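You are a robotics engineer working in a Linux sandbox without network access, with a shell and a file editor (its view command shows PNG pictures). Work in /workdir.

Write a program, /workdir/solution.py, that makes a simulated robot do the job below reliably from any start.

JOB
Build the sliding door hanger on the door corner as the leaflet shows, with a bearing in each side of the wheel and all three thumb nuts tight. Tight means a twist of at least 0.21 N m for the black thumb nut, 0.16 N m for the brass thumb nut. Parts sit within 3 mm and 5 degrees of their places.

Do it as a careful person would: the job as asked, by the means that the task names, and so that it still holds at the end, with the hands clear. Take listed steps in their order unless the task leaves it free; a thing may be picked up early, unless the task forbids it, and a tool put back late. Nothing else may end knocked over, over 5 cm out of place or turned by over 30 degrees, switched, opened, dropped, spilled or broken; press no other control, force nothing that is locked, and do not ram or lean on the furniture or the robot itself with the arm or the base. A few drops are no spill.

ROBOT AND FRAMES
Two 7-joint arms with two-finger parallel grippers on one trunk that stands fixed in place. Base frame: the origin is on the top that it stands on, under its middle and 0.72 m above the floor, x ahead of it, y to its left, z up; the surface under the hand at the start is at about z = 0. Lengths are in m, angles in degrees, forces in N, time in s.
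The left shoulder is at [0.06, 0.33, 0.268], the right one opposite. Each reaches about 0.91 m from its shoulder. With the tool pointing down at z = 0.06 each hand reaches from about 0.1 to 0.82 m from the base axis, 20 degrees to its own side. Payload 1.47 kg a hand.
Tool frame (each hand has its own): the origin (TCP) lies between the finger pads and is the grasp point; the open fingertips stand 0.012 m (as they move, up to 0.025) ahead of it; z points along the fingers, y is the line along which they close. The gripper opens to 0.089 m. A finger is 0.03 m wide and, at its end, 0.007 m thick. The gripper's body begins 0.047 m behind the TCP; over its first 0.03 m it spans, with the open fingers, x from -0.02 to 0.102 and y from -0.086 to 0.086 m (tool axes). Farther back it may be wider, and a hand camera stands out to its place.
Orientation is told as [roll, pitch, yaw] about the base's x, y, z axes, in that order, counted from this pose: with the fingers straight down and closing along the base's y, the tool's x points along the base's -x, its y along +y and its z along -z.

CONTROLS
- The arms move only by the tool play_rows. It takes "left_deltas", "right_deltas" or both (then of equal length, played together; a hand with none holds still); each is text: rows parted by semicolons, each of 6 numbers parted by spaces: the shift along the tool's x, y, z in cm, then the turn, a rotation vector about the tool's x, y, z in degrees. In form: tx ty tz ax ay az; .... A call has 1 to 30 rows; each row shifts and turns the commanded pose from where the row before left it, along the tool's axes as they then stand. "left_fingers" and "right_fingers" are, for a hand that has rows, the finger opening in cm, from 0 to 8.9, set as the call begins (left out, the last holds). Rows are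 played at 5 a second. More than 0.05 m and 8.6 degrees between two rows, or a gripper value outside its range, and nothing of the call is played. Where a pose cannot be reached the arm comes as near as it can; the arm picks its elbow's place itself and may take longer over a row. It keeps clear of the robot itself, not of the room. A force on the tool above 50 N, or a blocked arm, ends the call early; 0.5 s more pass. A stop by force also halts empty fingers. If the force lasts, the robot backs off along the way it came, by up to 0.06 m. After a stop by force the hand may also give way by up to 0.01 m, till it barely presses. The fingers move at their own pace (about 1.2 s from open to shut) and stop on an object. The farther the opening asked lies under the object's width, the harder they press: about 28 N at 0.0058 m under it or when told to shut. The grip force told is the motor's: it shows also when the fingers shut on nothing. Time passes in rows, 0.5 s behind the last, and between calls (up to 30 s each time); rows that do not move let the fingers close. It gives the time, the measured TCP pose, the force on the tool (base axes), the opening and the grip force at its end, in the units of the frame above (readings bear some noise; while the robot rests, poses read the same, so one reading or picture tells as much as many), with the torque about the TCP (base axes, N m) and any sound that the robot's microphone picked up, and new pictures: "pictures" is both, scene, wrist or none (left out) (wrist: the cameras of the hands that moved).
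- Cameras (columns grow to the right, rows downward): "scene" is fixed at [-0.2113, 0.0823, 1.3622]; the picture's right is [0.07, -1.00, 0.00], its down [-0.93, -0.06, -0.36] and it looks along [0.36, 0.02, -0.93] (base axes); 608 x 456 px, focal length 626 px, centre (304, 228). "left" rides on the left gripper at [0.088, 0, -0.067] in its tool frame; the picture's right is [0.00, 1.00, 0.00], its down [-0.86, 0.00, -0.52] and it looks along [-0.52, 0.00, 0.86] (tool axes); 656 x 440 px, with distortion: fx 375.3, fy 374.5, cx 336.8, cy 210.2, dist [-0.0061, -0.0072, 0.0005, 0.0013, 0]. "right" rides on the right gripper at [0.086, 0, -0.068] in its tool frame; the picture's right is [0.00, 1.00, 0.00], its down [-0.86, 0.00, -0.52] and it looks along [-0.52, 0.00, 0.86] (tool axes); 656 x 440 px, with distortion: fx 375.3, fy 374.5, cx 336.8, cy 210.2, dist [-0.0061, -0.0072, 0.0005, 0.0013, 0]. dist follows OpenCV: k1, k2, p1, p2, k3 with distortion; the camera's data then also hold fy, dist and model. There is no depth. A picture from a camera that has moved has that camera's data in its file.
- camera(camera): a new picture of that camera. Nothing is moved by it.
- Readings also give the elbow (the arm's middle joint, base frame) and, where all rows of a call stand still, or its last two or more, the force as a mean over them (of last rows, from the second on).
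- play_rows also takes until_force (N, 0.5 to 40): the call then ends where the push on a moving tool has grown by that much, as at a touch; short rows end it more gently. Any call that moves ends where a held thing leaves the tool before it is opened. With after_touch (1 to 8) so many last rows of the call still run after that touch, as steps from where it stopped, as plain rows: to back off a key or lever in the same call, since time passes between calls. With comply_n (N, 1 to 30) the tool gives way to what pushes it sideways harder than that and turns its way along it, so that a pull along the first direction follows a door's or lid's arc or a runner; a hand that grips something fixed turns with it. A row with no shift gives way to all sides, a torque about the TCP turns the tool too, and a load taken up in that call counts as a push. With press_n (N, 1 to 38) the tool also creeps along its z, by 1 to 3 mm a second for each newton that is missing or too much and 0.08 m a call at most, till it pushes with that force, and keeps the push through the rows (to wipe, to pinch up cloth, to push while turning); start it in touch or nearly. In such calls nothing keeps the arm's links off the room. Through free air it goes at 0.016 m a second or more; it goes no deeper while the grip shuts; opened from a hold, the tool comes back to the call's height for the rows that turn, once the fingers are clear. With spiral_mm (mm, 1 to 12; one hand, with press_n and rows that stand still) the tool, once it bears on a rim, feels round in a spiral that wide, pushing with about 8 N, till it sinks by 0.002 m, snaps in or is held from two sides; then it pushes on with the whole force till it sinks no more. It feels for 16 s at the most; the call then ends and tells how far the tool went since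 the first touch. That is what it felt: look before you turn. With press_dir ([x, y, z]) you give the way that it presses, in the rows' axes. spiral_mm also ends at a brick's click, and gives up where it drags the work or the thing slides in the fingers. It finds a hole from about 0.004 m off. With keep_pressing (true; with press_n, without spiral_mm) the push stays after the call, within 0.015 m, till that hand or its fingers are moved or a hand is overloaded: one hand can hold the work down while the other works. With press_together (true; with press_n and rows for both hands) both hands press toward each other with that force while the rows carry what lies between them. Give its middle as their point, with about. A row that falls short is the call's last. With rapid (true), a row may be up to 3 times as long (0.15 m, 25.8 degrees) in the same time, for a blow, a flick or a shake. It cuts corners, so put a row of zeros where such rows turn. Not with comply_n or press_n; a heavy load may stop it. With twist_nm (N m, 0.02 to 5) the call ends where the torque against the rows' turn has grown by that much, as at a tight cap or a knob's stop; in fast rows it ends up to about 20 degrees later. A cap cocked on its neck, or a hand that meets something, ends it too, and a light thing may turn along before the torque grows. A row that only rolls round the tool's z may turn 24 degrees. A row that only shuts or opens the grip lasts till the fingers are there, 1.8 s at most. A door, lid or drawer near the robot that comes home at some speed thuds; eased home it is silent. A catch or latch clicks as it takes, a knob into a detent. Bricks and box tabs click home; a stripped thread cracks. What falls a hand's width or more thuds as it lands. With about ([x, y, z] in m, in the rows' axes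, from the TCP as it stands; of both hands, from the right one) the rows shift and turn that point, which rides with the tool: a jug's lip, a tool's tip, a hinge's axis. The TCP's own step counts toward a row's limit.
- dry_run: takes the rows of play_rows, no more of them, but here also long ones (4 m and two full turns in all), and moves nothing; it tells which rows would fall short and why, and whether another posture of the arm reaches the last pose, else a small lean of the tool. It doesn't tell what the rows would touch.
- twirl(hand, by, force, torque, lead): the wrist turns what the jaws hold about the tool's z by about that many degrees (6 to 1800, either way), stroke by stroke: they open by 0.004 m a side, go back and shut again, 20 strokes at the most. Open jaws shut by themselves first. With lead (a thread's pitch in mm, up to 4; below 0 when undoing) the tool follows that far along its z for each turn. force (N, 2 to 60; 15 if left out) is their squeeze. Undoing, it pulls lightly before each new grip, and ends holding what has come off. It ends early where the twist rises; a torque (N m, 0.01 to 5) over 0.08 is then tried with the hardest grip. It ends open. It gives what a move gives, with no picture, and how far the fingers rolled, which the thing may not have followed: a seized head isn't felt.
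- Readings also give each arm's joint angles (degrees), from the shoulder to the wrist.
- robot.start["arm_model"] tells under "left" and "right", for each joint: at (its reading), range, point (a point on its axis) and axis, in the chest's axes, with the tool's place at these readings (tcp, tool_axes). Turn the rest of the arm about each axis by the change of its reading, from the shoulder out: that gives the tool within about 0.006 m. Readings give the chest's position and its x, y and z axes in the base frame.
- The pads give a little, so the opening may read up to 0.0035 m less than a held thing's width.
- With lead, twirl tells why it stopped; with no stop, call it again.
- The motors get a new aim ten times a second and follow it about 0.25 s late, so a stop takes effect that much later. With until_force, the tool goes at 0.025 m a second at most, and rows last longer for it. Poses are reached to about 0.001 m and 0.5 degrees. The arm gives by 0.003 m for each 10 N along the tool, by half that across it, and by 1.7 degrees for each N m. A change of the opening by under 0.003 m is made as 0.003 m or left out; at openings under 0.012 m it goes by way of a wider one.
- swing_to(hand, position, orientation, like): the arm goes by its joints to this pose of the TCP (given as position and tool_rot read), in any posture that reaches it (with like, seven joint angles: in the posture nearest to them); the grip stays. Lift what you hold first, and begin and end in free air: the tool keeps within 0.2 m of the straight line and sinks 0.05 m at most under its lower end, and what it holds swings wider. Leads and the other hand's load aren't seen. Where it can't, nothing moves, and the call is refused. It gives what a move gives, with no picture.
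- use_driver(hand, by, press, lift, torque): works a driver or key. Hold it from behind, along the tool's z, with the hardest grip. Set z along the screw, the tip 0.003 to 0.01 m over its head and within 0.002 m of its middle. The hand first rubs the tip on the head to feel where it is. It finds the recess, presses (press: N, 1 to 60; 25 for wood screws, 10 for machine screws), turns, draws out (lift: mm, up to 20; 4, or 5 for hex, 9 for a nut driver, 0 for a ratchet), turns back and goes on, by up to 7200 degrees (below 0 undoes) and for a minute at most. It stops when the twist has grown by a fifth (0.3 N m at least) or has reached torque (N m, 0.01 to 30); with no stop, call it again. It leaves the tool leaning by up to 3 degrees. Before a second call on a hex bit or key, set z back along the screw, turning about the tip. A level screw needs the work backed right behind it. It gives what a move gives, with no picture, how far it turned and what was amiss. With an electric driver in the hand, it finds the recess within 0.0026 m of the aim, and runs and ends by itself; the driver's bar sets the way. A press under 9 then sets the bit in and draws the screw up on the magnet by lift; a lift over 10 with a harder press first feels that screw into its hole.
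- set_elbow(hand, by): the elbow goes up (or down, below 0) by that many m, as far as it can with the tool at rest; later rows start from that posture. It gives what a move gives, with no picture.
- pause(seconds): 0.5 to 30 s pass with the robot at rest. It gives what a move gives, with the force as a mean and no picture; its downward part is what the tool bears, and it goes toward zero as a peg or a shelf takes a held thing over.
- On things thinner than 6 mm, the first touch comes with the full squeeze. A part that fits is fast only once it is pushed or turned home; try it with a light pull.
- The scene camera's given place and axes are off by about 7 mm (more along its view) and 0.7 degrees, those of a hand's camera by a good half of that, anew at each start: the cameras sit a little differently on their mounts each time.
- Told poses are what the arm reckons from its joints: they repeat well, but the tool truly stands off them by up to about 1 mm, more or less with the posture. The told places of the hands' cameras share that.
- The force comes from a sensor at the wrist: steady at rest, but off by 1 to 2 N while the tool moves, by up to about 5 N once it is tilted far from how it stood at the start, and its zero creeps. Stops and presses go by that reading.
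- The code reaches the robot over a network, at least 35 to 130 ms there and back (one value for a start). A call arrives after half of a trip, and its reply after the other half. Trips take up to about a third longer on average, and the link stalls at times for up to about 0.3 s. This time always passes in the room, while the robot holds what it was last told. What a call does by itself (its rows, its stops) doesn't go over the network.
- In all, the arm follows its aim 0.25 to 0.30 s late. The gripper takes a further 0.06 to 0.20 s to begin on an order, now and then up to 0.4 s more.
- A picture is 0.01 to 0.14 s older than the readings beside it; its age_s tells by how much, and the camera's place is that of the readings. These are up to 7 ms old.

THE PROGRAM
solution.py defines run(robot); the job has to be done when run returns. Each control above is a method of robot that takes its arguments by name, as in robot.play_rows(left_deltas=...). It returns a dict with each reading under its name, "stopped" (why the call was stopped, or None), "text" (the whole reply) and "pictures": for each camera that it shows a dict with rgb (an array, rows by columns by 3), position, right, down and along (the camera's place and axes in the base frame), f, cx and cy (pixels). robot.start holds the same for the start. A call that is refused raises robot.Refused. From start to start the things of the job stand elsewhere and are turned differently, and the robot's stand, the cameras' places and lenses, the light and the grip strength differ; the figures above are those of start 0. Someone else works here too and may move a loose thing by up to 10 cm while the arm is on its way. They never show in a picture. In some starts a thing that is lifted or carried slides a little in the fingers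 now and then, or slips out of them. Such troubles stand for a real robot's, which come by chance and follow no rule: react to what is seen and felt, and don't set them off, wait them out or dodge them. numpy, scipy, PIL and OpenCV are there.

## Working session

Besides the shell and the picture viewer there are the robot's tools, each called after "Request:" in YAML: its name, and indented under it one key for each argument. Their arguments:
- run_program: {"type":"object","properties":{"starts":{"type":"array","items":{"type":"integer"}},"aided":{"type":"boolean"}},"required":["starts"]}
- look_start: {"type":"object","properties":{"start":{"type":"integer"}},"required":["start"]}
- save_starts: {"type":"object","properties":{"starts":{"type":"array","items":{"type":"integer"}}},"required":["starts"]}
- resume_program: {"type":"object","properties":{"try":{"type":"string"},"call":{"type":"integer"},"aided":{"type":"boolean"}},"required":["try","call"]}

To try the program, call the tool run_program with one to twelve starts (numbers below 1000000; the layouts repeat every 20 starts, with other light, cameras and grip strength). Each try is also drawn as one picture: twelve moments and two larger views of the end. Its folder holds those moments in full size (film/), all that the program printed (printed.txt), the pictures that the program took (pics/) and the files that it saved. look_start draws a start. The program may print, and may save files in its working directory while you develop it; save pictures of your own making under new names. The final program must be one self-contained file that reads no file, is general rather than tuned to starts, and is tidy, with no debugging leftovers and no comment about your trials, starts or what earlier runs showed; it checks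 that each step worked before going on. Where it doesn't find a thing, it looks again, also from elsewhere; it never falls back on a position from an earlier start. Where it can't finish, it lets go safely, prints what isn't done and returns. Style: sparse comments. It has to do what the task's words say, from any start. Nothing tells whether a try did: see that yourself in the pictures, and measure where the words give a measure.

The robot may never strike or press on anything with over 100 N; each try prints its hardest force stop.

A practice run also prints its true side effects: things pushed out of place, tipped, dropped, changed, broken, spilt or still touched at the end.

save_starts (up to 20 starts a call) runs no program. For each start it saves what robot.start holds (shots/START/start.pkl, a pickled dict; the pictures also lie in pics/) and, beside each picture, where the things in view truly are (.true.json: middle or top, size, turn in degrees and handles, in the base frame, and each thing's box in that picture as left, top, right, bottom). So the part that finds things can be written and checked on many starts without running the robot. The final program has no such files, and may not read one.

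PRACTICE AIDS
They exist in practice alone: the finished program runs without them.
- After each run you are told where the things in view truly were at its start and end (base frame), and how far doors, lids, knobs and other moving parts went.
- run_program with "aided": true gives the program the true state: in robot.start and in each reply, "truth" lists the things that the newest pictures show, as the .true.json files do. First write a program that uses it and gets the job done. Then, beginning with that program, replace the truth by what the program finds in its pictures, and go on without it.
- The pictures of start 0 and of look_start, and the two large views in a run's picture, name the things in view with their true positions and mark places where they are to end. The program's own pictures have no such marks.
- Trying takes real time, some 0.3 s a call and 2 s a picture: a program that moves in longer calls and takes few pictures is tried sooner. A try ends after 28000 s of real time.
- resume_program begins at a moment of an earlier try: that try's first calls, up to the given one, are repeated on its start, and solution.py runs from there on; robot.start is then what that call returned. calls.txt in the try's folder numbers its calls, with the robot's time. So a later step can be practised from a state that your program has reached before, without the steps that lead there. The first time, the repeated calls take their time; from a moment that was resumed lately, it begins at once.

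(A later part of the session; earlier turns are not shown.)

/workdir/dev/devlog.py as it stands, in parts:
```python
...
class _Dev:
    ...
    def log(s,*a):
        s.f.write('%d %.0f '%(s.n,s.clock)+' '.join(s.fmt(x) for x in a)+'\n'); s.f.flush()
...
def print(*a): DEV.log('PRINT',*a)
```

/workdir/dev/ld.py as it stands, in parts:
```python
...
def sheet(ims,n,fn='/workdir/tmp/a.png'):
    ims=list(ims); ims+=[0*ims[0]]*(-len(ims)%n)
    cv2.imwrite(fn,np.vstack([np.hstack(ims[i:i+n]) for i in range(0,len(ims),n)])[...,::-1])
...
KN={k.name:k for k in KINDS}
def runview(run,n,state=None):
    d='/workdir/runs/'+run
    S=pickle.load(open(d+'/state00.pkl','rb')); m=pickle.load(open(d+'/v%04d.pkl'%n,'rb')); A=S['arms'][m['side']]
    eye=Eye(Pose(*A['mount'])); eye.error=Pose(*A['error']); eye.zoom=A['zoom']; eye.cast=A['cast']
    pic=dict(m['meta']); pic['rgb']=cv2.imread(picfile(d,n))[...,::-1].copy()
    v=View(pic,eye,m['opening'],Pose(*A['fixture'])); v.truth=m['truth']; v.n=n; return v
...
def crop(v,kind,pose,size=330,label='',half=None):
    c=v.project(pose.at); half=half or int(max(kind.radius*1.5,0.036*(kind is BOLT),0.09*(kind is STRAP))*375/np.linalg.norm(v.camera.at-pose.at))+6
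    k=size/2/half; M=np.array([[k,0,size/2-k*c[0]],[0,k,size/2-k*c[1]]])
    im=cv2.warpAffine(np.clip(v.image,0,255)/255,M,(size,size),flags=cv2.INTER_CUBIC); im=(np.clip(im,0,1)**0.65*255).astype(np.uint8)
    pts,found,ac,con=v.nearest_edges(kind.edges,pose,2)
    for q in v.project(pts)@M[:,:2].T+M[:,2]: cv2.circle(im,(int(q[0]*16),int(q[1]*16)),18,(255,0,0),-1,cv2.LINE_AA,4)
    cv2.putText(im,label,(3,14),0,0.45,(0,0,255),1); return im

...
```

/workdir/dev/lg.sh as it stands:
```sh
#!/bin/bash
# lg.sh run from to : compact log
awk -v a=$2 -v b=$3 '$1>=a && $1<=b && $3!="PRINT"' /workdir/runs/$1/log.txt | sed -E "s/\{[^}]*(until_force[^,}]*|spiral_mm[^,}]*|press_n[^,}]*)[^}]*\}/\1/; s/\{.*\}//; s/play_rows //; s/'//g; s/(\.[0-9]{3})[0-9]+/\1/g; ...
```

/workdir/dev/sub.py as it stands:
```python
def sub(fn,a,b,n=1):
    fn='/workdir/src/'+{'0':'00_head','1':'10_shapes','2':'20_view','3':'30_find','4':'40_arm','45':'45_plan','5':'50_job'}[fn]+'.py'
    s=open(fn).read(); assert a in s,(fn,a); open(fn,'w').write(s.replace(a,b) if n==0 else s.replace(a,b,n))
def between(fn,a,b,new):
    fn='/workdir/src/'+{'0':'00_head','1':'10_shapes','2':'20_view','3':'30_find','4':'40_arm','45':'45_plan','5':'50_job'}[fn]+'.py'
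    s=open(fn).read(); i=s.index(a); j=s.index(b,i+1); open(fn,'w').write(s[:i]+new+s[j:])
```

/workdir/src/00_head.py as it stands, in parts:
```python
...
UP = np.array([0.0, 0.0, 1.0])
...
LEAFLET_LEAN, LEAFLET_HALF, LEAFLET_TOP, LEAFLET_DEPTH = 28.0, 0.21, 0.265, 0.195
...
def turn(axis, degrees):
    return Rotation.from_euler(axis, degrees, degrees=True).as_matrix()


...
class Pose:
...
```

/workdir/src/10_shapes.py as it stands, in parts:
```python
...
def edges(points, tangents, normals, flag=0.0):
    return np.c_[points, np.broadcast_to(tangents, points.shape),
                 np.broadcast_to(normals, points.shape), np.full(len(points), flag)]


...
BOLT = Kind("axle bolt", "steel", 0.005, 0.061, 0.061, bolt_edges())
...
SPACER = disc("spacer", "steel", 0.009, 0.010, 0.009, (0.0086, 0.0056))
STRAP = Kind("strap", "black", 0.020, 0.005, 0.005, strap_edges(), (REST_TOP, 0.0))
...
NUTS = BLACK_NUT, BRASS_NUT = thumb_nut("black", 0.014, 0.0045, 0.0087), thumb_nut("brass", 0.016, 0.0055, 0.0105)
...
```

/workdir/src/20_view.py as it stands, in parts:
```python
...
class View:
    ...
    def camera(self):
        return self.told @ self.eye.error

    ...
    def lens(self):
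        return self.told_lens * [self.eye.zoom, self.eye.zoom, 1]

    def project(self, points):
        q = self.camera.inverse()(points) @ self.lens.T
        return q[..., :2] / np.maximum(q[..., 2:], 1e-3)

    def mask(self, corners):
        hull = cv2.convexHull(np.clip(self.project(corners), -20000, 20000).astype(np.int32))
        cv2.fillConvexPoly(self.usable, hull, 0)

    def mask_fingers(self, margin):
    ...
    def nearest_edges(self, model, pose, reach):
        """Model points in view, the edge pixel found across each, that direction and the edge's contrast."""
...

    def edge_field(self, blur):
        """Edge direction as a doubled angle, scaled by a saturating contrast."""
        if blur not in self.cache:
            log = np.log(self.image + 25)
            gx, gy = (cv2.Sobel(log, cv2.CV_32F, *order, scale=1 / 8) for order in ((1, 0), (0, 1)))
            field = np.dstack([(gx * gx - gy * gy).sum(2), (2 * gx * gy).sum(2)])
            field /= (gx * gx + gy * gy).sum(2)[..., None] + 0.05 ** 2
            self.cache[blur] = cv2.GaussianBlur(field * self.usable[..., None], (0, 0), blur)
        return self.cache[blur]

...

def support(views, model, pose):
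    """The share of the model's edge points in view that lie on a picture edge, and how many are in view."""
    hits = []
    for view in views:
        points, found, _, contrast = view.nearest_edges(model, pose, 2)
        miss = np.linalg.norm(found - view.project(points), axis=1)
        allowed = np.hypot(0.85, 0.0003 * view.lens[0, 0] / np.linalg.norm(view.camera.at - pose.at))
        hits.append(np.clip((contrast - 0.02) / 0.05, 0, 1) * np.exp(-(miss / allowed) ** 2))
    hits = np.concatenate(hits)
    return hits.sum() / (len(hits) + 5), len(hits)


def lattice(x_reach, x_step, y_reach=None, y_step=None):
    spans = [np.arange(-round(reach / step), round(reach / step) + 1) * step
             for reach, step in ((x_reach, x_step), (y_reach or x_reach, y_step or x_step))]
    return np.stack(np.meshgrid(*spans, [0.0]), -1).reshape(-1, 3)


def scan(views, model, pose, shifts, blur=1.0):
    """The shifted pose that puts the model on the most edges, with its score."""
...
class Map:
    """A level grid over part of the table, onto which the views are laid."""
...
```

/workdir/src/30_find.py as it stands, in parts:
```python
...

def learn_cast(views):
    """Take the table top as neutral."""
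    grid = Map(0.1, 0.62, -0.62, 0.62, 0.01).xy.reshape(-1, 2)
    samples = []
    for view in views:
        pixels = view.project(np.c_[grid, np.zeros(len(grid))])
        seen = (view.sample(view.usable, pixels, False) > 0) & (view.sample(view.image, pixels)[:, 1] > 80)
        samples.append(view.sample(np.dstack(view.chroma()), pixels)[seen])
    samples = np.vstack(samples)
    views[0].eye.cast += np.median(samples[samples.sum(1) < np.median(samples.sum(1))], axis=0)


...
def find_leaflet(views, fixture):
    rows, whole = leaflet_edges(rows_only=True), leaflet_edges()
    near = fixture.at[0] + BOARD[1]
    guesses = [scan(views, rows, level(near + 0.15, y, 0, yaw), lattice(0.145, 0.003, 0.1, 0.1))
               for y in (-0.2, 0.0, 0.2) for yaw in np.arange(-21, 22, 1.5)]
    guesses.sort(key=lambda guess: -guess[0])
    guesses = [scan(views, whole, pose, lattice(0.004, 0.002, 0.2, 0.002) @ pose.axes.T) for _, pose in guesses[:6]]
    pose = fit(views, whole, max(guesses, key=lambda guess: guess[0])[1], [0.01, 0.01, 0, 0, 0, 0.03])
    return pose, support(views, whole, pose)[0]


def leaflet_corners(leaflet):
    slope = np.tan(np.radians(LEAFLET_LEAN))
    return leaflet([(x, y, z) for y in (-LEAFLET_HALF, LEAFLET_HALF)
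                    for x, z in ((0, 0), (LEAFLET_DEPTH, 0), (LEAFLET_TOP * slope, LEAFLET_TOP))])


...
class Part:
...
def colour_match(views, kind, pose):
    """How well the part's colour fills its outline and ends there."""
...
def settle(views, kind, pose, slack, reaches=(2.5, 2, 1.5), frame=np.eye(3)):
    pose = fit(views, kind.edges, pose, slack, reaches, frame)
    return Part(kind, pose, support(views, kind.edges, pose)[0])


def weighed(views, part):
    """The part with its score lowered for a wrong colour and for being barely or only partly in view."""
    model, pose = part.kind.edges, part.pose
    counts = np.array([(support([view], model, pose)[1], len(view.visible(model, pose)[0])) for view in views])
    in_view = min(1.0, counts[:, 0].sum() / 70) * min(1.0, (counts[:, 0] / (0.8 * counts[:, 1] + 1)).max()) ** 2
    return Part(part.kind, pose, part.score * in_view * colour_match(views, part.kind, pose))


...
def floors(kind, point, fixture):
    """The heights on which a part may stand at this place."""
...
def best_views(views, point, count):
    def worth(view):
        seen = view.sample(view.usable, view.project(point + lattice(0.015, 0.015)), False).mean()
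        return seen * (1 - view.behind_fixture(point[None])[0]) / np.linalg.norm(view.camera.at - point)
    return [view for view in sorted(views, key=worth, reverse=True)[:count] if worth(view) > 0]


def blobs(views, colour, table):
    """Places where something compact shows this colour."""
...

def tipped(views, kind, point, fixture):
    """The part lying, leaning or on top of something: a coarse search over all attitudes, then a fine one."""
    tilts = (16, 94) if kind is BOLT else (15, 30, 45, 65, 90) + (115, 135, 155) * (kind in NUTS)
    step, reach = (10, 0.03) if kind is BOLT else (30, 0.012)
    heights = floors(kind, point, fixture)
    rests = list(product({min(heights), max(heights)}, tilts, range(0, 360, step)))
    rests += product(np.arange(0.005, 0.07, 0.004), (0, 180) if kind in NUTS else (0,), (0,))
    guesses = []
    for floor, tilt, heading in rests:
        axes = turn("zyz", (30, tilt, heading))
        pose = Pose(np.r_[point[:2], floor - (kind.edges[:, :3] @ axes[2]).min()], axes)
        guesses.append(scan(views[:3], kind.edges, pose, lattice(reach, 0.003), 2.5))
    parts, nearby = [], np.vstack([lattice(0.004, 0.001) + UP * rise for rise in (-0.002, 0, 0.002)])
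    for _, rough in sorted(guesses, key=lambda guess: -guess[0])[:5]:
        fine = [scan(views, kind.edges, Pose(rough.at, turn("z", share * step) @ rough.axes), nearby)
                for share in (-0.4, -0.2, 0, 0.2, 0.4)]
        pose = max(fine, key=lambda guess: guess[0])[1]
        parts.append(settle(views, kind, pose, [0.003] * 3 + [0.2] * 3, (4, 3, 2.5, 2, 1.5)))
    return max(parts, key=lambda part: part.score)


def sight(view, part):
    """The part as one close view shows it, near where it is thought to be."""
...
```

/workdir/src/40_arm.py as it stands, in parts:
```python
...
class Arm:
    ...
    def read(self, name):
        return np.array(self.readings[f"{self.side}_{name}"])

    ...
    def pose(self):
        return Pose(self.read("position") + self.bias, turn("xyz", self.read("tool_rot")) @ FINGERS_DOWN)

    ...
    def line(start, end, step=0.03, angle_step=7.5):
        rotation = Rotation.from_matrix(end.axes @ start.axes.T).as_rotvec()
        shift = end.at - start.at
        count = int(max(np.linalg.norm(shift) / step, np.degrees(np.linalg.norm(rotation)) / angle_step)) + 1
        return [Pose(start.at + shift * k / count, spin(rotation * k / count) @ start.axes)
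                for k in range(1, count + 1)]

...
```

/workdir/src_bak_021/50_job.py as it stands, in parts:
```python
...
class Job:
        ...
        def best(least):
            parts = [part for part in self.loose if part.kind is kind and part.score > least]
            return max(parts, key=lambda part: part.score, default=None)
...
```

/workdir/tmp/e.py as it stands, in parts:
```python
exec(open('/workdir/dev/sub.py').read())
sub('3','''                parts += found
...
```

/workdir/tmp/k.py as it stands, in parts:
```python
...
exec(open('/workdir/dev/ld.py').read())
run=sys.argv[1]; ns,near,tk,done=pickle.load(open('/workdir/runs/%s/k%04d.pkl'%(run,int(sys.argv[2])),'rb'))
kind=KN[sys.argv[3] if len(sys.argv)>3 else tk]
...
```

```bash
cd /workdir && for r in 230 221; do echo == $r; dev/lg.sh 038_start$r 123 400 0 2000 | grep -v ' cmd ' | sed -E 's/\((black|brass|spacer|bearing|wheel|strap)[^)]*\)//g; s/  +/ /g' | cut -c1-170 | awk -v r=$r '$1>(r==221?164:0)' | head -24; done; cat > tmp/cf.py <<'E'
import re,glob,numpy as np
R=[]
for f in glob.glob('/workdir/runs/0[23]*/log.txt'):
    for l in open(f):
        m=re.match(r'(\d+) \d+ confirm (.*?) v\d+ score ([\d.]+) moved \[(.*?)\] tilt ([\d.]+) err \[(.*?)\]',l)
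        if m:
            e=np.array(m.group(6).split(),float); mv=np.array(m.group(4).split(','),float)
            R.append((m.group(2),float(m.group(3)),np.linalg.norm(e[:2]),np.linalg.norm((e-mv)[:2]),float(m.group(5)),f.split('/')[3],m.group(1)))
print('absent',sorted([(r[1],r[0][:7]) for r in R if r[3]>10])[-25:])
for r in sorted([r for r in R if r[3]<=10 and r[1]<0.46],key=lambda r:r[1]): print(r[0],r[1],'err after %.1f before %.1f'%r[2:4],r[4],r[5],r[6])
E
python tmp/cf.py
```

```text
== 230
129 242 stock [ ]
147 266 stock [ (axle bolt [0.482 -0.359 0.007] 86 0.64) (axle bolt [0.222 -0.238 0.004] 83 0.5)]
148 266 grasp axle bolt [0.481 -0.359 0.006] right 204.4 10 0.000 0.024 cost 203.9 [0 0]
150 299 confirm axle bolt v150 score 0.36 moved [-4.0 -4.8 -0.0] tilt 85.1 err [-4.2 -4.8 -0.1] tilt 94 dyaw -29.5
150 299 SETBACK axle bolt it is not where it was seen
157 310 stock [ ]
159 320 SETBACK axle bolt no hand could grip it where it lay
165 328 stock [ ]
186 353 stock [ (axle bolt [0.483 -0.36 0.008] 84 0.71) (axle bolt [0.234 -0.244 0.023] 89 0.33)]
187 353 grasp axle bolt [0.482 -0.359 0.007] right 202.0 10 0.000 0.024 cost 203.9 [0 0]
189 390 confirm axle bolt v189 score 0.33 moved [-4.3 -5.4 -0.0] tilt 85.1 err [-3.5 -5.9 0.5] tilt 94 dyaw 19.0
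189 390 SETBACK axle bolt it is not where it was seen
196 401 stock [ ]
214 424 stock [ (axle bolt [0.482 -0.359 0.007] 86 0.64) (axle bolt [0.224 -0.237 0.005] 86 0.51) (axle bolt [0.229 -0.293 0.005] 83 0.33)]
216 454 SETBACK axle bolt no hand could grip it where it lay
222 462 stock [ ]
243 488 stock [ (axle bolt [0.483 -0.359 0.007] 84 0.73) ]
249 526 stock [ ]
270 550 stock [ (axle bolt [0.225 -0.129 0.025] 85 0.38)]
316 642 stock [ (axle bolt [0.482 -0.359 0.007] 84 0.66)]
400 823 stock [ (axle bolt [0.482 -0.359 0.007] 84 0.64)]
== 221
166 322 confirm axle bolt v166 score 0.51 moved [0.3 0.6 -0.1] tilt 85.2 err [ 1.3 0.9 -0.5] tilt 94 dyaw 1.7
168 324 confirm axle bolt v168 score 0.44 moved [1.4 2.3 0.1] tilt 81.1 err [ 2.7 3.2 -0.4] tilt 94 dyaw 0.5
169 326 SETBACK axle bolt the left hand fell short of its aim
170 328 SETBACK axle bolt the left hand fell short of its aim
175 337 grasp axle bolt [0.271 -0.098 0.006] left 43.6 55 0.000 0.024 cost 150.4 [0 0]
178 346 confirm axle bolt v178 score 0.38 moved [-0.2 -1.1 -0.0] tilt 81.6 err [ 2.5 2.2 -0.5] tilt 94 dyaw 2.0
178 346 SETBACK axle bolt it is not where it was seen
185 356 stock [ ]
187 367 SETBACK axle bolt no hand could grip it where it lay
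195 377 stock [ ]
198 385 stock [ (axle bolt [0.269 -0.101 0.006] 84 0.63) (axle bolt [0.204 -0.078 0.017] 86 0.39)]
204 419 stock []
211 431 stock []
257 513 stock [ (axle bolt [0.269 -0.101 0.006] 83 0.59)]
341 692 stock [ (axle bolt [0.269 -0.102 0.007] 83 0.55) (axle bolt [-0.034 0.075 0.021] 89 0.34)]
348 734 stock []
361 747 stock []
absent [(0.0, 'black t'), (0.01, 'bearing'), (0.01, 'bearing'), (0.01, 'black t'), (0.01, 'black w'), (0.02, 'bearing'), (0.03, 'axle bo'), (0.03, 'bearing'), (0.03, 'bearing'), (0.04, 'bearing'), (0.04, 'bearing'), (0.04, 'spacer'), (0.05, 'wheel'), (0.06, 'axle bo'), (0.08, 'wheel'), (0.11, 'axle bo'), (0.17, 'axle bo'), (0.23, 'axle bo'), (0.35, 'spacer'), (0.38, 'spacer')]
axle bolt 0.33 err after 6.9 before 0.9 85.1 038_start230 189
axle bolt 0.33 err after 4.0 before 0.9 82.4 038_start233 129
axle bolt 0.36 err after 6.4 before 0.2 85.1 038_start230 150
spacer 0.36 err after 0.9 before 0.8 0.0 021_start157 259
spacer 0.36 err after 0.5 before 0.9 0.0 021_start157 277
spacer 0.36 err after 1.3 before 1.3 0.0 021_start157 313
axle bolt 0.38 err after 3.3 before 4.3 81.6 038_start221 178
spacer 0.38 err after 0.7 before 1.0 0.0 021_start157 223
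spacer 0.38 err after 0.4 before 0.8 0.0 021_start157 241
spacer 0.38 err after 0.7 before 0.9 0.0 021_start157 331
spacer 0.38 err after 0.4 before 0.6 0.0 021_start157 367
spacer 0.39 err after 0.8 before 0.8 0.0 021_start157 349
axle bolt 0.4 err after 1.4 before 2.1 85.1 038_start221 118
spacer 0.41 err after 0.8 before 0.6 0.0 021_start157 295
axle bolt 0.42 err after 1.0 before 1.5 84.5 038_start212 132
axle bolt 0.43 err after 4.8 before 0.5 89.9 038_start220 142
black washer 0.43 err after 0.5 before 0.6 0.0 029_start165 452
axle bolt 0.44 err after 1.3 before 1.2 88.8 035_start217 156
axle bolt 0.44 err after 4.2 before 1.6 81.1 038_start221 168
spacer 0.44 err after 0.8 before 0.9 0.0 021_start157 239
spacer 0.44 err after 0.6 before 1.1 0.0 021_start157 293
axle bolt 0.44 err after 1.3 before 0.2 85.4 035_start209 245
axle bolt 0.45 err after 1.0 before 1.3 83.1 038_start221 156
brass washer 0.45 err after 0.7 before 0.5 0.0 029_start168 393
spacer 0.45 err after 0.6 before 0.9 0.0 021_start157 365
black thumb nut 0.45 err after 3.1 before 3.0 0.0 029_start165 556
```

```bash
cd /workdir && cat > tmp/c2.py <<'E'
exec(open('/workdir/dev/ld.py').read())
ims=[]
for a in sys.argv[1:]:
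    run,n=a.split(':'); n=int(n); v=runview(run,n); tag,nm,s,o=pickle.load(open('/workdir/runs/%s/f%04d.pkl'%(run,n),'rb')); k=KN[nm]; o=Pose(*o)
    new=sight(v,Part(k,o,1))
    ims+=[crop(v,k,o,260,'%s old %.2f'%(a[-7:],support([v],k.edges,o)[0])),crop(v,k,new.pose,260,'new %.2f'%new.score)]
sheet(ims,6)
E
python tmp/c2.py 038_start230:150 038_start230:189 038_start233:129 038_start221:118 038_start220:142 038_start221:168
```

```text
(no output)
```

View /workdir/tmp/a.png

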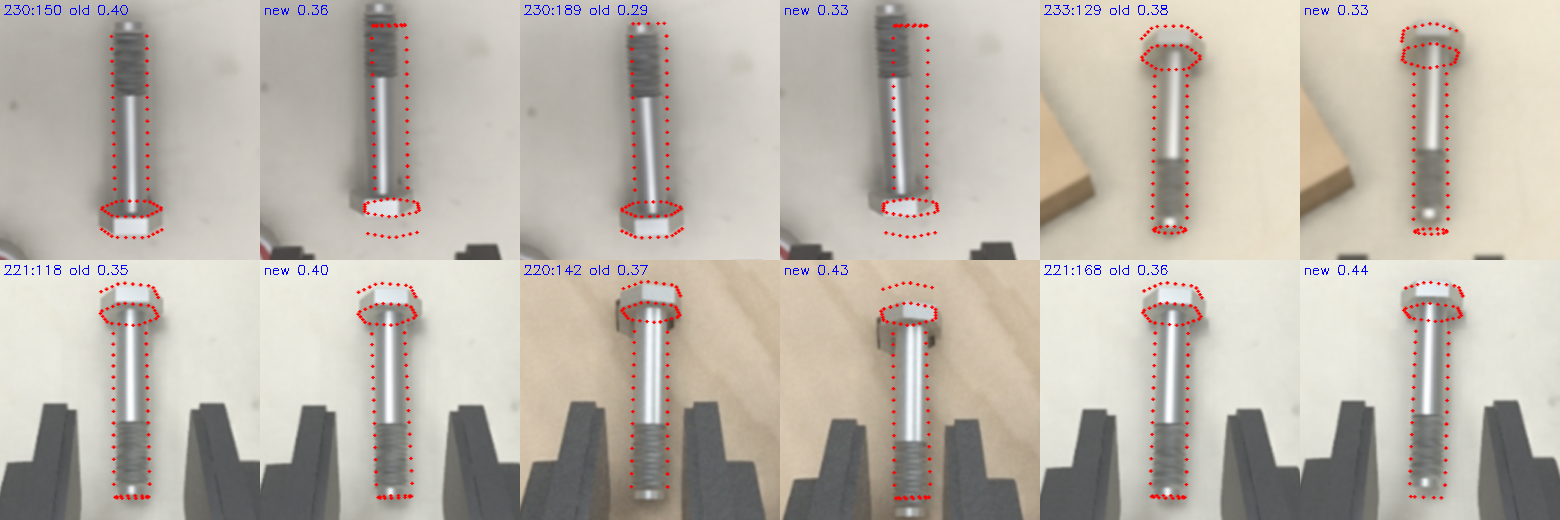

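```bash
cd /workdir && cat >> tmp/cf.py <<'E'
print()
for name,sel in (('lying bolt',lambda r:r[0]=='axle bolt' and r[4]>20),('tipped other',lambda r:r[0]!='axle bolt' and r[4]>8)):
    for lo,hi in ((0,.42),(.42,.5),(.5,.6),(.6,1)):
        a=np.array([r[2:4] for r in R if sel(r) and r[3]<=10 and lo<=r[1]<hi])
        if len(a): print(name,lo,len(a),'after',np.percentile(a[:,0],[50,90,100]).round(1),'before',np.percentile(a[:,1],[50,90,100]).round(1))
E
python tmp/cf.py | tail -8; for r in 212; do dev/lg.sh 038_start$r 84 190 0 150 | grep -E 'STOP|grasp|SETB|held' | head -20; done
```

```text
lying bolt 0 5 after [4.  6.7 6.9] before [0.9 3.4 4.3]
lying bolt 0.42 16 after [1.4 3.1 4.8] before [0.7 1.4 1.6]
lying bolt 0.5 32 after [1.2 3.3 8.7] before [1.1 3.3 6.5]
lying bolt 0.6 7 after [0.7 1.  1.3] before [0.9 1.3 1.3]
tipped other 0.42 1 after [0.4 0.4 0.4] before [0.2 0.2 0.2]
tipped other 0.5 6 after [0.5 0.8 0.9] before [0.6 1.  1.1]
tipped other 0.6 59 after [0.8 1.6 2.1] before [0.7 1.5 1.9]
86 153 grasp axle bolt [0.320 -0.359 0.030] right 175 0 0.000 0.024 cost 7.5 [0 0]
95 169 held axle bolt v95 score 0.42 moved [-0.1 0.0 0.0] tilt 0.1 err [-1.5 -0.4 -0.6] tilt 0 dyaw 0.3
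99 175 SETBACK axle bolt let go for practice
128 211 grasp axle bolt [0.311 -0.418 0.007] right -163.6 0 0.000 0.024 cost 194.2 [0 0]
134 257 cmd r until_force: 4 [0.310 -0.418 0.025] [0.1 0.0 -163.5] F [0.0 0.0 0.6] o 0.023 0.000 j [18 -14 -44 169 -26 22 -18] STOP  22 : the force on
138 262 held axle bolt v138 score 0.35 moved [-0.0 0.0 0.0] tilt 84.5 err [ 0.1 -0.2 -0.1] tilt 94 dyaw 19.3
142 273 cmd r until_force: 3 [0.319 -0.419 0.027] [-0.1 -3.1 -39.8] F [0.0 0.0 -0.8] o 0.009 22.1 j [46 -30 -78 166 -62 34 -115] STOP  14 : the force 
173 314 grasp axle bolt [0.320 -0.420 0.006] right 139.9 -30 0.000 0.024 cost 120.4 [0 0]
177 352 SETBACK axle bolt it is not where it was seen
```

```bash
cd /workdir && grep -n "hardest" runs/038_start212/log.txt | head -1 | cut -c1-20; n=$(grep "hardest" runs/038_start212/log.txt | head -1 | cut -d' ' -f1); dev/lg.sh 038_start212 $((n-10)) $((n+3)) 0 170; echo; for r in 225 226; do echo == $r; dev/lg.sh 038_start$r $([ $r = 225 ] && echo 955 || echo 745) 1300 0 3000 | grep -v ' cmd ' | sed -E 's/\((spacer|bearing|wheel|strap)[^)]*\)//g; s/  +/ /g' | cut -c1-170 | head -16; done
```

```text
814:798 1562  cmd r 
788 1526 cmd l [0.258 0.005 0.160] [-0.1 -0.1 -5.7] F [-0.2 0.1 0.3] o 0.088 0.000 j [22 -15 36 141 11 51 -136] 
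789 1526 stock [(brass thumb nut [0.464 0.003 0.014] 30 0.52)]
790 1536 cmd l [0.401 0.539 0.247] [0.1 -0.2 -152.6] F [-0.3 0.2 0.2] o 0.088 0.000 j [-38 -14 6 128 2 66 -6] 
791 1537 cmd l [0.388 0.559 0.250] [0.0 -0.2 -144.8] F [-0.3 0.2 0.1] o 0.088 0.000 j [-40 -14 5 128 1 66 -1] 
792 1538 cmd l swing_to [0.388 0.559 0.250] [-0.1 -0.2 -144.9] F [-0.3 -0.1 0.1] o 0.088 0.200 j [-36 -14 1 128 0 66 0] 
794 1546 cmd r [0.456 0.005 0.207] [0.0 -0.2 -20.0] F [-1.1 -0.6 1.1] o 0.000 22.8 j [10 12 32 107 -8 62 -114] 
795 1548 cmd r [0.456 0.004 0.061] [0.2 0.3 -20.0] F [-1.2 -0.6 1.0] o 0.000 22.5 j [13 26 28 116 -17 42 -108] 
796 1554 cmd r until_force: 3 [0.457 0.004 0.036] [-0.1 -0.1 -20.0] F [-1.4 -1.0 1.7] o 0.000 21.6 j [15 29 26 116 -20 39 -106] STOP  27 : the force on the tool changed b
797 1561 cmd r press_n: 7 [0.439 -0.071 0.035] [2.2 -1.8 -20.7] F [22.5 13.3 3.9] o 0.000 22.8 j [6 18 27 133 -18 29 -112] 
798 1562 cmd r press_n: 7 [0.439 -0.077 0.036] [2.1 -2.3 -20.8] F [1.3 -0.6 -0.2] o 0.000 22.9 j [5 18 27 134 -18 28 -112] STOP stops so far: 1 the hardest at 61 N |  3 :
798 1562 SETBACK brass thumb nut no hand could grip it where it lay
799 1564 cmd r [0.435 -0.076 0.135] [1.7 -1.7 -20.4] F [-1.0 -0.8 0.8] o 0.000 22.9 j [1 3 33 131 -3 44 -123] stops so far: 1 the hardest at 61 N
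800 1572 cmd r [0.410 -0.140 0.239] [0.2 -0.3 129.6] F [-1.0 -0.6 0.8] o 0.088 0.000 j [-12 -17 37 129 12 66 69] stops so far: 1 the hardest at 61 N
801 1573 cmd r [0.406 -0.146 0.250] [-0.1 0.0 107.7] F [-1.1 -0.6 0.9] o 0.088 0.100 j [-15 -20 38 129 13 68 89] stops so far: 1 the hardest at 61 N

== 225
958 1736 INJECT brass thumb nut [0.422 -0.144 0.116] [0.022 0.030] 3 4
958 1736 SETBACK brass thumb nut let go for practice
962 1746 SETBACK brass thumb nut it is not on its post
969 1757 stock []
990 1779 stock [(brass thumb nut [0.482 -0.147 0.025] 0 0.74)]
994 1792 grasp brass thumb nut [0.482 -0.146 0.024] right 200 -25 0.000 0.046 cost 164.0 [0 0]
996 1797 confirm brass thumb nut v996 score 0.64 moved [0.0 0.7 -0.0] tilt 0.0 err [0.1 0.9 0.7] tilt 180
998 1798 confirm brass thumb nut v998 score 0.60 moved [-0.3 -0.3 0.0] tilt 0.0 err [-0.2 0.6 0.8] tilt 180
1003 1810 held brass thumb nut v1003 score 0.62 moved [-0.4 -0.0 0.0] tilt 0.2 err [0.4 0.2 0.2] tilt 180
1017 1838 stock []
1038 1859 stock []
1084 1925 stock []
1168 2083 stock []
== 226
745 1308 INJECT brass thumb nut [0.378 -0.053 0.114] [0.027 0.071] 3 -3
745 1308 SETBACK brass thumb nut let go for practice
752 1320 stock []
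773 1340 stock []
819 1409 stock []
905 1572 stock []
```

```bash
cd /workdir && dev/lg.sh 038_start225 1003 1016 0 150; echo; dev/lg.sh 038_start228 555 700 0 3000 | grep -v ' cmd ' | sed -E 's/\((spacer|bearing|wheel|strap|brass)[^)]*\)//g; s/  +/ /g' | cut -c1-150 | head -12; echo;  dev/lg.sh 038_start220 300 460 0 3000 | grep -v ' cmd ' | sed -E 's/\((black|bearing|wheel|strap|brass)[^)]*\)//g; s/  +/ /g' | cut -c1-150 | grep -v seated| head -30; cat > tmp/tr.py <<'E'
# tr.py run name from to : true track of a part
import sys,glob,pickle
run,name,a,b=sys.argv[1],sys.argv[2],int(sys.argv[3]),int(sys.argv[4]); last=None
for f in sorted(glob.glob('/workdir/runs/%s/v*.pkl'%run)):
    n=int(f[-8:-4])
    if a<=n<=b:
        T=[(t['centre'],t['tilt']) for t in pickle.load(open(f,'rb'))['truth'] or [] if t['name']==name]
        if T and T!=last: print(n,T,end='; '); last=T
print()
E
python tmp/tr.py 038_start225 'brass thumb nut' 1003 1168;python tmp/tr.py 038_start228 'black thumb nut' 565 700 | cut -c1-500; python tmp/tr.py 038_start220 'steel spacer' 303 620;  python tmp/tr.py 038_start226 'brass thumb nut' 745 900
```

```text
1003 1810 held brass thumb nut v1003 score 0.62 moved [-0.4 -0.0 0.0] tilt 0.2 err [0.4 0.2 0.2] tilt 180
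1004 1811 cmd r [0.519 -0.131 0.134] [-0.1 -24.9 -160.0] F [0.1 0.0 -0.7] o 0.030 27.3 j [5 34 23 87 -10 86 10] 
1006 1816 cmd r [0.464 -0.315 0.038] [0.1 60.0 -140.0] F [0.2 0.4 -0.8] o 0.030 27.1 j [-16 13 -2 154 114 54 -166] 
1007 1820 cmd r until_force: 3 [0.463 -0.313 0.025] [0.1 60.0 -140.0] F [0.4 -0.1 0.1] o 0.030 27.0 j [-16 16 -2 153 116 55 -168] STOP  16 : the force
1008 1822 cmd r [0.463 -0.313 0.025] [0.1 60.0 -140.0] F [0.5 0.2 -0.1] o 0.040 0.000 j [-16 16 -2 153 116 55 -168] 
1009 1824 cmd r [0.414 -0.354 0.063] [0.1 60.0 -140.1] F [0.4 0.2 -0.2] o 0.040 0.000 j [-22 3 -8 161 100 56 -162] 
1010 1828 cmd r [0.389 -0.560 0.249] [0.0 -0.1 145.3] F [0.2 0.5 -0.1] o 0.040 0.000 j [-68 -16 30 128 9 67 -8] 
1011 1830 cmd r swing_to [0.387 -0.559 0.250] [0.2 0.0 144.8] F [0.1 0.1 0.1] o 0.040 0.100 j [-34 -14 -1 128 0 66 1] 
1012 1834 cmd r [0.480 -0.299 0.250] [0.1 -0.1 84.4] F [-0.1 -0.1 -0.5] o 0.088 0.100 j [-23 -11 26 124 5 66 95] 
1014 1836 cmd r [0.479 -0.300 0.250] [-0.1 0.1 -175.8] F [0.1 0.2 0.0] o 0.088 0.100 j [-13 -11 16 124 3 66 -3] 
1016 1838 cmd r [0.479 -0.300 0.250] [0.1 -0.1 -76.1] F [-0.2 0.2 -0.1] o 0.088 0.100 j [-4 -10 8 124 1 66 -101] 

555 1012 DONE 10 black thumb nut real 1776
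561 1020 stock []
582 1043 stock []
628 1124 stock [ (black thumb nut [0.377 -0.061 0.031] 89 0.34) (black thumb nut [0.385 0.106 0.045] 80 0.33)]
634 1154 stock []
655 1177 stock []
661 1197 stock []
682 1220 stock []

303 578 INJECT spacer [0.400 0.025 0.115] [0.000 0.000] -4 -4
303 578 SETBACK spacer let go for practice
316 603 SETBACK spacer it is not seen at its place
322 609 stock [ ]
343 632 stock [ (spacer [0.57 -0.111 0.022] 54 0.59) (spacer [0.583 0.08 0.009] 71 0.55) (spacer [0.577 0.195 0.02] 72 0.47) (spacer [0.564 0.199 0.03
344 632 grasp spacer [0.570 -0.111 0.021] right 0.077 0 0.008 0.032 cost 148.5 [0 0]
347 657 confirm spacer v347 score 0.80 moved [4.1 -4.6 0.0] tilt 59.0 
349 658 confirm spacer v349 score 0.71 moved [0.8 3.8 -0.1] tilt 56.3 
352 668 SETBACK spacer the fingers did not close on it
360 684 stock []
362 693 SETBACK spacer no hand could grip it where it lay
364 696 SETBACK spacer no hand could grip it where it lay
366 699 SETBACK spacer no hand could grip it where it lay
369 701 grasp spacer [0.563 0.199 0.030] left 179.6 40 0.000 0.032 cost 178.7 [0 0]
371 706 confirm spacer v371 score 0.49 moved [2.9 4.8 0.0] tilt 68.4 
373 707 confirm spacer v373 score 0.41 moved [3.0 1.3 0.0] tilt 73.0 
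373 707 SETBACK spacer it is not where it was seen
382 723 stock [ (spacer [0.421 0.042 0.023] 0 0.36)]
392 740 stock [ (spacer [0.374 0.326 0.004] 54 0.51) (spacer [0.42 0.045 0.023] 27 0.44) (spacer [0.32 0.161 0.059] 15 0.38)]
394 757 SETBACK spacer no hand could grip it where it lay
400 767 stock [ ]
421 793 stock [ (spacer [0.581 0.172 0.011] 79 0.63) (spacer [0.583 -0.013 0.007] 68 0.54) (spacer [0.582 0.222 0.009] 80 0.47) (spacer [0.585 -0.118 
423 817 SETBACK spacer no hand could grip it where it lay
425 820 SETBACK spacer no hand could grip it where it lay
427 823 SETBACK spacer no hand could grip it where it lay
429 826 SETBACK spacer no hand could grip it where it lay
431 829 SETBACK spacer no hand could grip it where it lay
437 839 stock [ (spacer [0.427 0.035 0.023] 0 0.37) (spacer [0.408 0.049 0.023] 0 0.34)]
447 857 stock [ (spacer [0.417 0.04 0.021] 46 0.43) (spacer [0.37 0.323 0.018] 49 0.4) (spacer [0.564 0.313 0.011] 57 0.4) (spacer [0.385 0.018 0.023]
453 871 stock []
1003 [([0.5, -0.139, 0.075], 180)]; 1013 [([0.479, -0.3, 0.016], 90)]; 
567 [([-1.326, 0.503, -0.714], 0), ([0.4, 0.04, 0.073], 0)]; 

748 [([0.375, -0.064, 0.032], 47)]; 
```

```bash
cd /workdir && cat > tmp/c3.py <<'E'
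exec(open('/workdir/dev/ld.py').read())
ims=[]
def patch(run,n,at,half=45):
    v=runview(run,n); c=v.project(np.array(at)); k=260/2/half; M=np.array([[k,0,130-k*c[0]],[0,k,130-k*c[1]]])
    im=cv2.warpAffine(np.clip(v.image,0,255)/255,M,(260,260),flags=cv2.INTER_CUBIC); im=(np.clip(im,0,1)**0.75*255).astype(np.uint8)
    cv2.putText(im,'%s %d'%(run[-3:],n),(3,14),0,0.45,(0,0,255),1); return im
def near(run,call,at,half=45,k=6):
    ns=pickle.load(open('/workdir/runs/%s/k%04d.pkl'%(run,call),'rb'))[0]
    ns=[ns[int(i)] for i in np.linspace(0,len(ns)-1,k)]
    return [patch(run,n,at,half) for n in ns]
if __name__=='__main__' and len(sys.argv)==1:
    sheet(near('038_start225',1038,(0.479,-0.3,0.016))+near('038_start226',773,(0.375,-0.064,0.032))+[patch('038_start220',n,(0.57,-0.111,0.022),100) for n in (347,349)]+near('038_start220',343,(0.57,-0.111,0.022),100,4),6)
E
python tmp/c3.py; grep leaflet runs/038_start220/log.txt
```

```text
69 123 leaflet [0.5845 0.0636 0.0000] 0.2773
```

View /workdir/tmp/a.png

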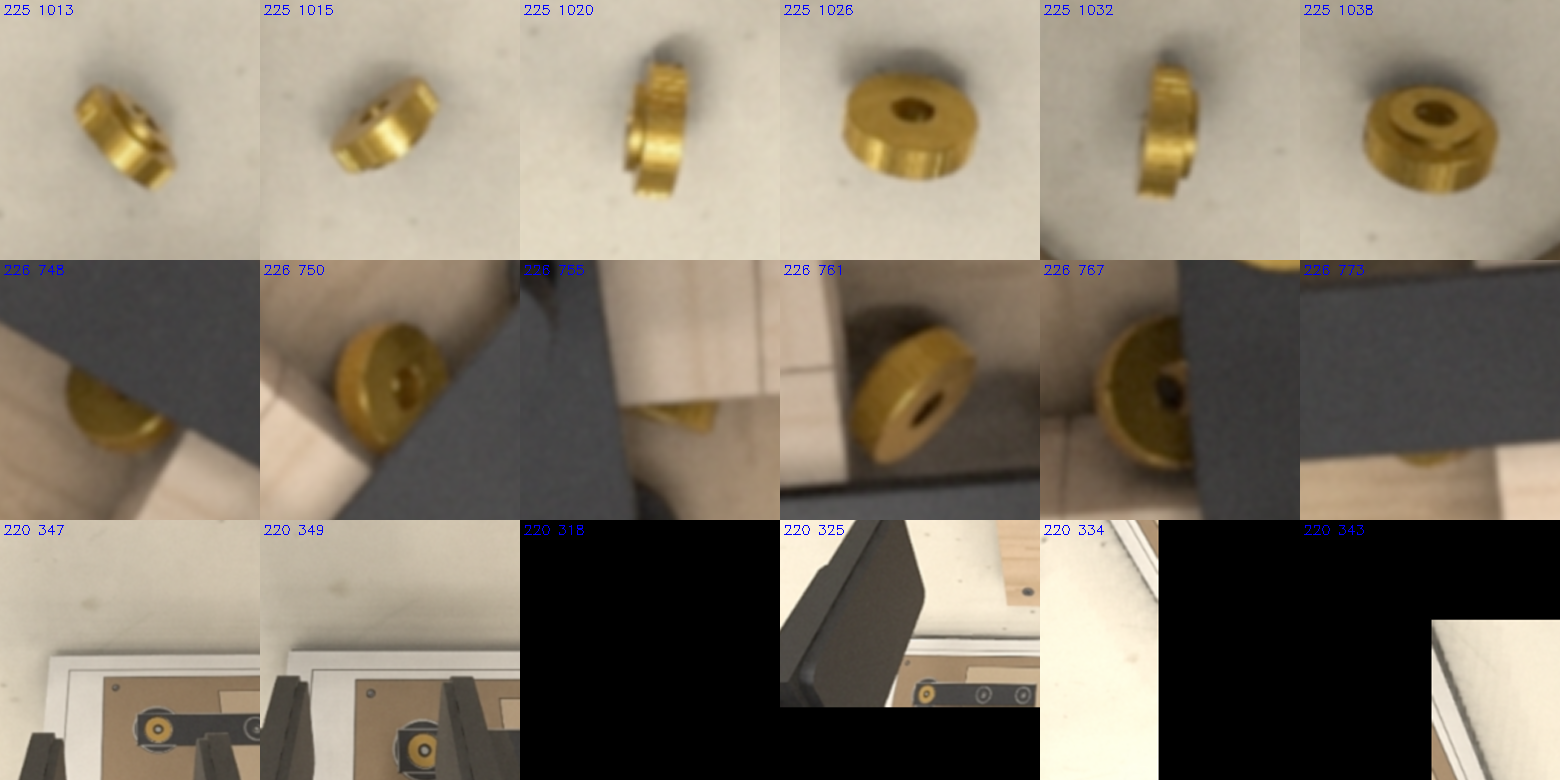

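```bash
cd /workdir && cat > tmp/c4.py <<'E'
exec(open('/workdir/dev/ld.py').read())
def kviews(run,call):
    ns,near,tk,done=pickle.load(open('/workdir/runs/%s/k%04d.pkl'%(run,call),'rb'))
    S=pickle.load(open('/workdir/runs/%s/state00.pkl'%run,'rb')); fx=Pose(*S['fixture']); L=Pose(*S['leaflet'])
    vs=[runview(run,n) for n in ns]
    for v in vs: v.mask_fingers(0.003); v.mask(leaflet_corners(L))
    return vs,near,fx
if len(sys.argv)==1:
    vs,near,fx=kviews('038_start225',1038)
    B=blobs(vs,'brass',Map(near[0]-.24,near[0]+.24,near[1]-.24,near[1]+.24)); print(np.array(B)*1e3)
    ims=[]
    for b in B[:1]:
        nv=best_views(vs,b,5); p=tipped(nv,BRASS_NUT,b,fx); print(p.pose.at*1e3,p.pose.axes[:,2],p.score,colour_match(nv,BRASS_NUT,p.pose),weighed(nv,p).score)
        ims+=[crop(v,BRASS_NUT,p.pose,260) for v in nv]
    vs,near,fx=kviews('038_start220',421)
    for at in ((0.581,0.172,0.011),(0.583,-0.013,0.007)):
        b=np.array(at); nv=best_views(vs,b,5); p=tipped(nv,SPACER,b,fx); print(p.pose.at*1e3,p.pose.axes[:,2],p.score,colour_match(nv,SPACER,p.pose),weighed(nv,p).score,[support([v],SPACER.edges,p.pose) for v in nv])
        ims+=[crop(v,SPACER,p.pose,260) for v in (nv*5)[:5]]
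    sheet(ims,5)
E
python tmp/c4.py
```

```text
[[ 399.95 -173.94   58.  ]
 [ 481.95 -297.94   23.  ]
 [ 379.95 -157.94   23.  ]
 [ 383.95 -135.94    8.  ]]
[ 399.62 -173.86   53.91] [-0.09  0.    1.  ] 0.4275960209943237 0.6010706914344686 0.2570154359936857
[581.43 173.48  10.41] [0.98 0.   0.19] 0.5931052094695579 1.0 0.5845714327846747 [(np.float64(0.622381010526826), 14), (np.float64(0.30795119308180696), 17), (np.float64(0.5865835018650725), 55), (np.float64(0.379617851591352), 4), (np.float64(0.4189112380252069), 17)]
[584.12  -6.37   7.01] [ 0.93 -0.11  0.36] 0.5098089422950205 1.0 0.19221789914170517 [(np.float64(0.0), 0), (np.float64(0.3998397909557551), 35), (np.float64(0.0), 0), (np.float64(0.5052044045593858), 11), (np.float64(0.48823477796366094), 24)]
```

```bash
cd /workdir && sed -i 's/for b in B\[:1\]/for b in B[1:2]/' tmp/c4.py && python tmp/c4.py | sed -n 5p
```

```text
[ 477.91 -300.65    6.07] [0.25 0.2  0.95] 0.3272622171733278 0.2801085217371246 0.09166893587283469
```

View /workdir/tmp/a.png

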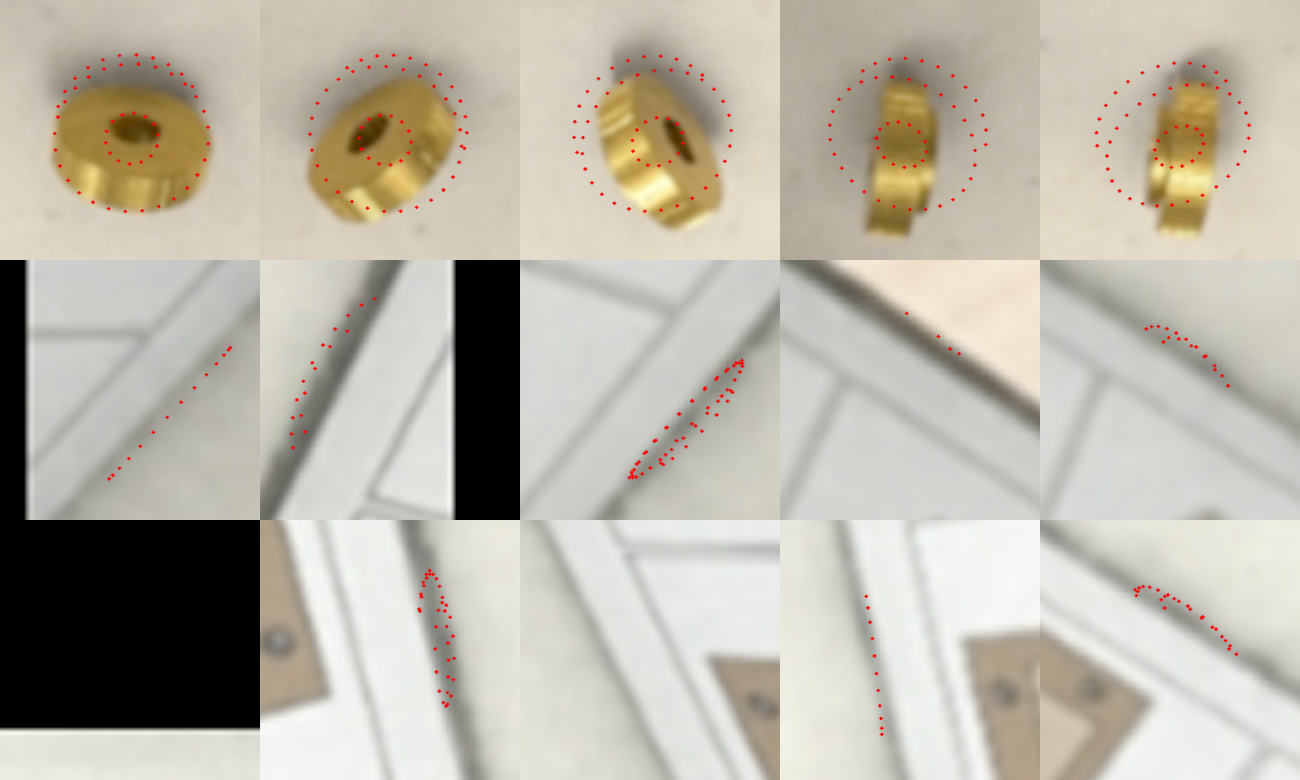

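```bash
cd /workdir && cat tmp/kf.py; cat > tmp/e1.py <<'E'
exec(open('/workdir/dev/sub.py').read())
between('2','def support(views, model, pose):','def lattice(','''def support(views, model, pose):
    """The share of the model's edge points in view that lie on a picture edge, and how many are in view."""
    hits = np.concatenate([view.hits(model, pose) for view in views])
    return np.abs(hits).sum() / (len(hits) + 5), len(hits)


def roundness(views, model, pose):
    """How evenly the matched edges run in all directions: 1 for a circle, 0 for a straight line."""
    hits = [view.hits(model, pose) for view in views]
    return 1 - sum(abs(own.sum()) for own in hits) / (np.abs(np.concatenate(hits)).sum() + 1e-6)


''')
sub('2','''    def edge_field(self, blur):''','''    def hits(self, model, pose):
        """How well each model point in view lies on a picture edge, with the edge's doubled angle as the phase."""
        points, found, across, contrast = self.nearest_edges(model, pose, 2)
        miss = np.linalg.norm(found - self.project(points), axis=1)
        allowed = np.hypot(0.85, 0.0003 * self.lens[0, 0] / np.linalg.norm(self.camera.at - pose.at))
        return np.clip((contrast - 0.02) / 0.05, 0, 1) * np.exp(-(miss / allowed) ** 2) * (across @ [1, 1j]) ** 2

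    def edge_field(self, blur):''')
sub('3','''    """The part with its score lowered for a wrong colour and for being barely or only partly in view."""''','''    """The part with its score lowered for a wrong colour, for being only partly in view or a mere straight edge."""''')
sub('3','''    return Part(part.kind, pose, part.score * in_view * colour_match(views, part.kind, pose))''','''    curved = 1.0 if part.kind in (BOLT, STRAP) else min(1.0, roundness(views, model, pose) / 0.4)
    return Part(part.kind, pose, part.score * in_view * curved * colour_match(views, part.kind, pose))''')
sub('3','''for x, z in ((0, 0), (LEAFLET_DEPTH, 0)''','''for x, z in ((-0.004, 0), (LEAFLET_DEPTH, 0)''')
between('3','def tipped(views, kind, point, fixture):','        fine = [scan(views','''def tipped(views, kind, point, fixture):
    """The part lying, leaning or on top of something: a coarse search over all attitudes, then a fine one."""
    tilts = (0, 16, 94) if kind is BOLT else (0, 15, 30, 45, 65, 90) + (115, 135, 155, 180) * (kind in NUTS)
    step, reach = (10, 0.03) if kind is BOLT else (30, 0.012)
    heights = floors(kind, point, fixture)

    def guess(tilt, floor, heading):
        axes = turn("zyz", (30, tilt, heading))
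        pose = Pose(np.r_[point[:2], floor - (kind.edges[:, :3] @ axes[2]).min()], axes)
        return scan(views[:3], kind.edges, pose, lattice(reach, 0.003), 2.5)
    guesses = []
    for tilt in tilts:
        if tilt % 180:
            guesses += best([guess(tilt, *rest) for rest in product({min(heights), max(heights)}, range(0, 360, step))], 3)
        else:
            guesses += best([guess(tilt, floor, 0) for floor in np.arange(0.005, 0.07, 0.004)], 1)
    parts, nearby = [], np.vstack([lattice(0.004, 0.001) + UP * rise for rise in (-0.002, 0, 0.002)])
    for _, rough in best(guesses, 7):
''')
sub('3','def learn_cast(views):','''def best(guesses, count):
    return sorted(guesses, key=lambda guess: -guess[0])[:count]


def learn_cast(views):''')
sub('3','''    guesses.sort(key=lambda guess: -guess[0])
    guesses = [scan(views, whole, pose, lattice(0.004, 0.002, 0.2, 0.002) @ pose.axes.T) for _, pose in guesses[:6]]
''','''    guesses = [scan(views, whole, pose, lattice(0.004, 0.002, 0.2, 0.002) @ pose.axes.T) for _, pose in best(guesses, 6)]
''')
E
python tmp/e1.py;  python tmp/c4.py | sed -n 5,7p | cut -c1-150
```

```text
exec(open('/workdir/dev/off.py').read())
import os
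for run in sys.argv[1:]:
    for f in sorted(glob.glob('/workdir/runs/%s/k*.pkl'%run)):
        ns,near,tk,done=pickle.load(open(f,'rb')); n=int(f[-8:-4])
        if done<3 or len(ns)>14: continue
        job=offjob(run,done); job.loose=[]; restock(job,run,n)
        on=[(p.kind.name,np.round(job.fixture.inverse()(p.pose.at)*1e3).astype(int).tolist(),round(p.pose.tilt),round(float(p.score),2)) for p in job.loose if within(job.fixture.inverse()(p.pose.at),BOARD) or p.score<0.5 or p.pose.tilt>5]
        if on: print(run[4:],n,done,tk,on,flush=True)
[ 480.3  -298.83   13.24] [0.71 0.62 0.35] 0.40893117335895296 0.8637897782063646 0.3532305675373984
[582.63 177.71   9.24] [-0.98  0.01 -0.19] 0.6195154052445628 1.0 0.029896187594338784 [(np.float64(0.0), 2), (np.float64(0.5711182409675238), 13), (n
[579.86 -12.44   7.51] [ 0.89 -0.29  0.34] 0.10370568096575145 0.07785039941902687 0.0014604983858711158 [(np.float64(0.02093856116695993), 7), (np.fl
```

```bash
cd /workdir && cat > tmp/c5.py <<'E'
import sys; sys.argv.append('x')
exec(open('/workdir/tmp/c4.py').read())
vs,near,fx=kviews('038_start225',1038); kind=BRASS_NUT; point=np.array([.482,-.298,.023]); views=best_views(vs,point,5)
print([v.n for v in views],floors(kind,point,fx))
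for nv in (3,5):
  for tilt in (15,30,45,65,90,115,135):
    r=[]
    for heading in range(0,360,30):
        axes = turn("zyz", (30, tilt, heading)); pose = Pose(np.r_[point[:2], 0 - (kind.edges[:, :3] @ axes[2]).min()], axes)
        r.append(scan(views[:nv], kind.edges, pose, lattice(0.012, 0.003), 2.5)[0])
    print(nv,tilt,(np.array(r)*1000).astype(int))
ims=[]
for h in (40,220):
    p=settle(views,kind,Pose(np.array([.479,-.3,.016]),turn('zyz',(30,90,h))),[0.003] * 3 + [0.2] * 3, (4, 3, 2.5, 2, 1.5)); print(p.pose.at*1e3,p.pose.axes[:,2],p.score,weighed(views,p).score,roundness(views,kind.edges,p.pose))
    ims+=[crop(v,kind,p.pose,260) for v in views]
sheet(ims,5)
E
python tmp/c5.py
```

```text
[1026, 1029, 1023, 1032, 1020] [0.0, 0.012]
3 15 [283 288 278 269 256 247 242 240 228 238 247 265]
3 30 [265 298 275 258 221 198 187 199 187 177 196 223]
3 45 [235 294 264 232 157 129 112 149 133 103 119 163]
3 65 [177 272 257 159  75  38  81 215 194  44  39 107]
3 90 [ 72 254 187  98  42  45 110 218 165 106  40  55]
3 115 [120 221 205  46  54  98 150 250 233 129  88  79]
3 135 [102 151 123  99 130 137 191 254 255 201 161 145]
5 15 [215 218 211 203 193 190 191 192 183 187 195 206]
5 30 [190 216 196 184 160 148 150 151 136 135 152 167]
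5 45 [170 212 194 159 121 112  93  98  93  85 109 127]
5 65 [113 187 181 121  84  54  54 143 126  24  62  66]
5 90 [ 80 199 101  62  46  51  95 184 106  66  51  54]
5 115 [ 82 123 104  68  82  95 123 169 159 110  97  95]
5 135 [ 86  83  89  82 109 114 135 169 167 131 128 121]
[ 478.99 -299.64   16.27] [0.76 0.65 0.01] 0.6880885600449912 0.6880885600449912 0.41996366695419407
[ 478.86 -299.27   16.23] [-0.79 -0.61 -0.02] 0.33566794940771905 0.2806328991803797 0.48488564817278657
```

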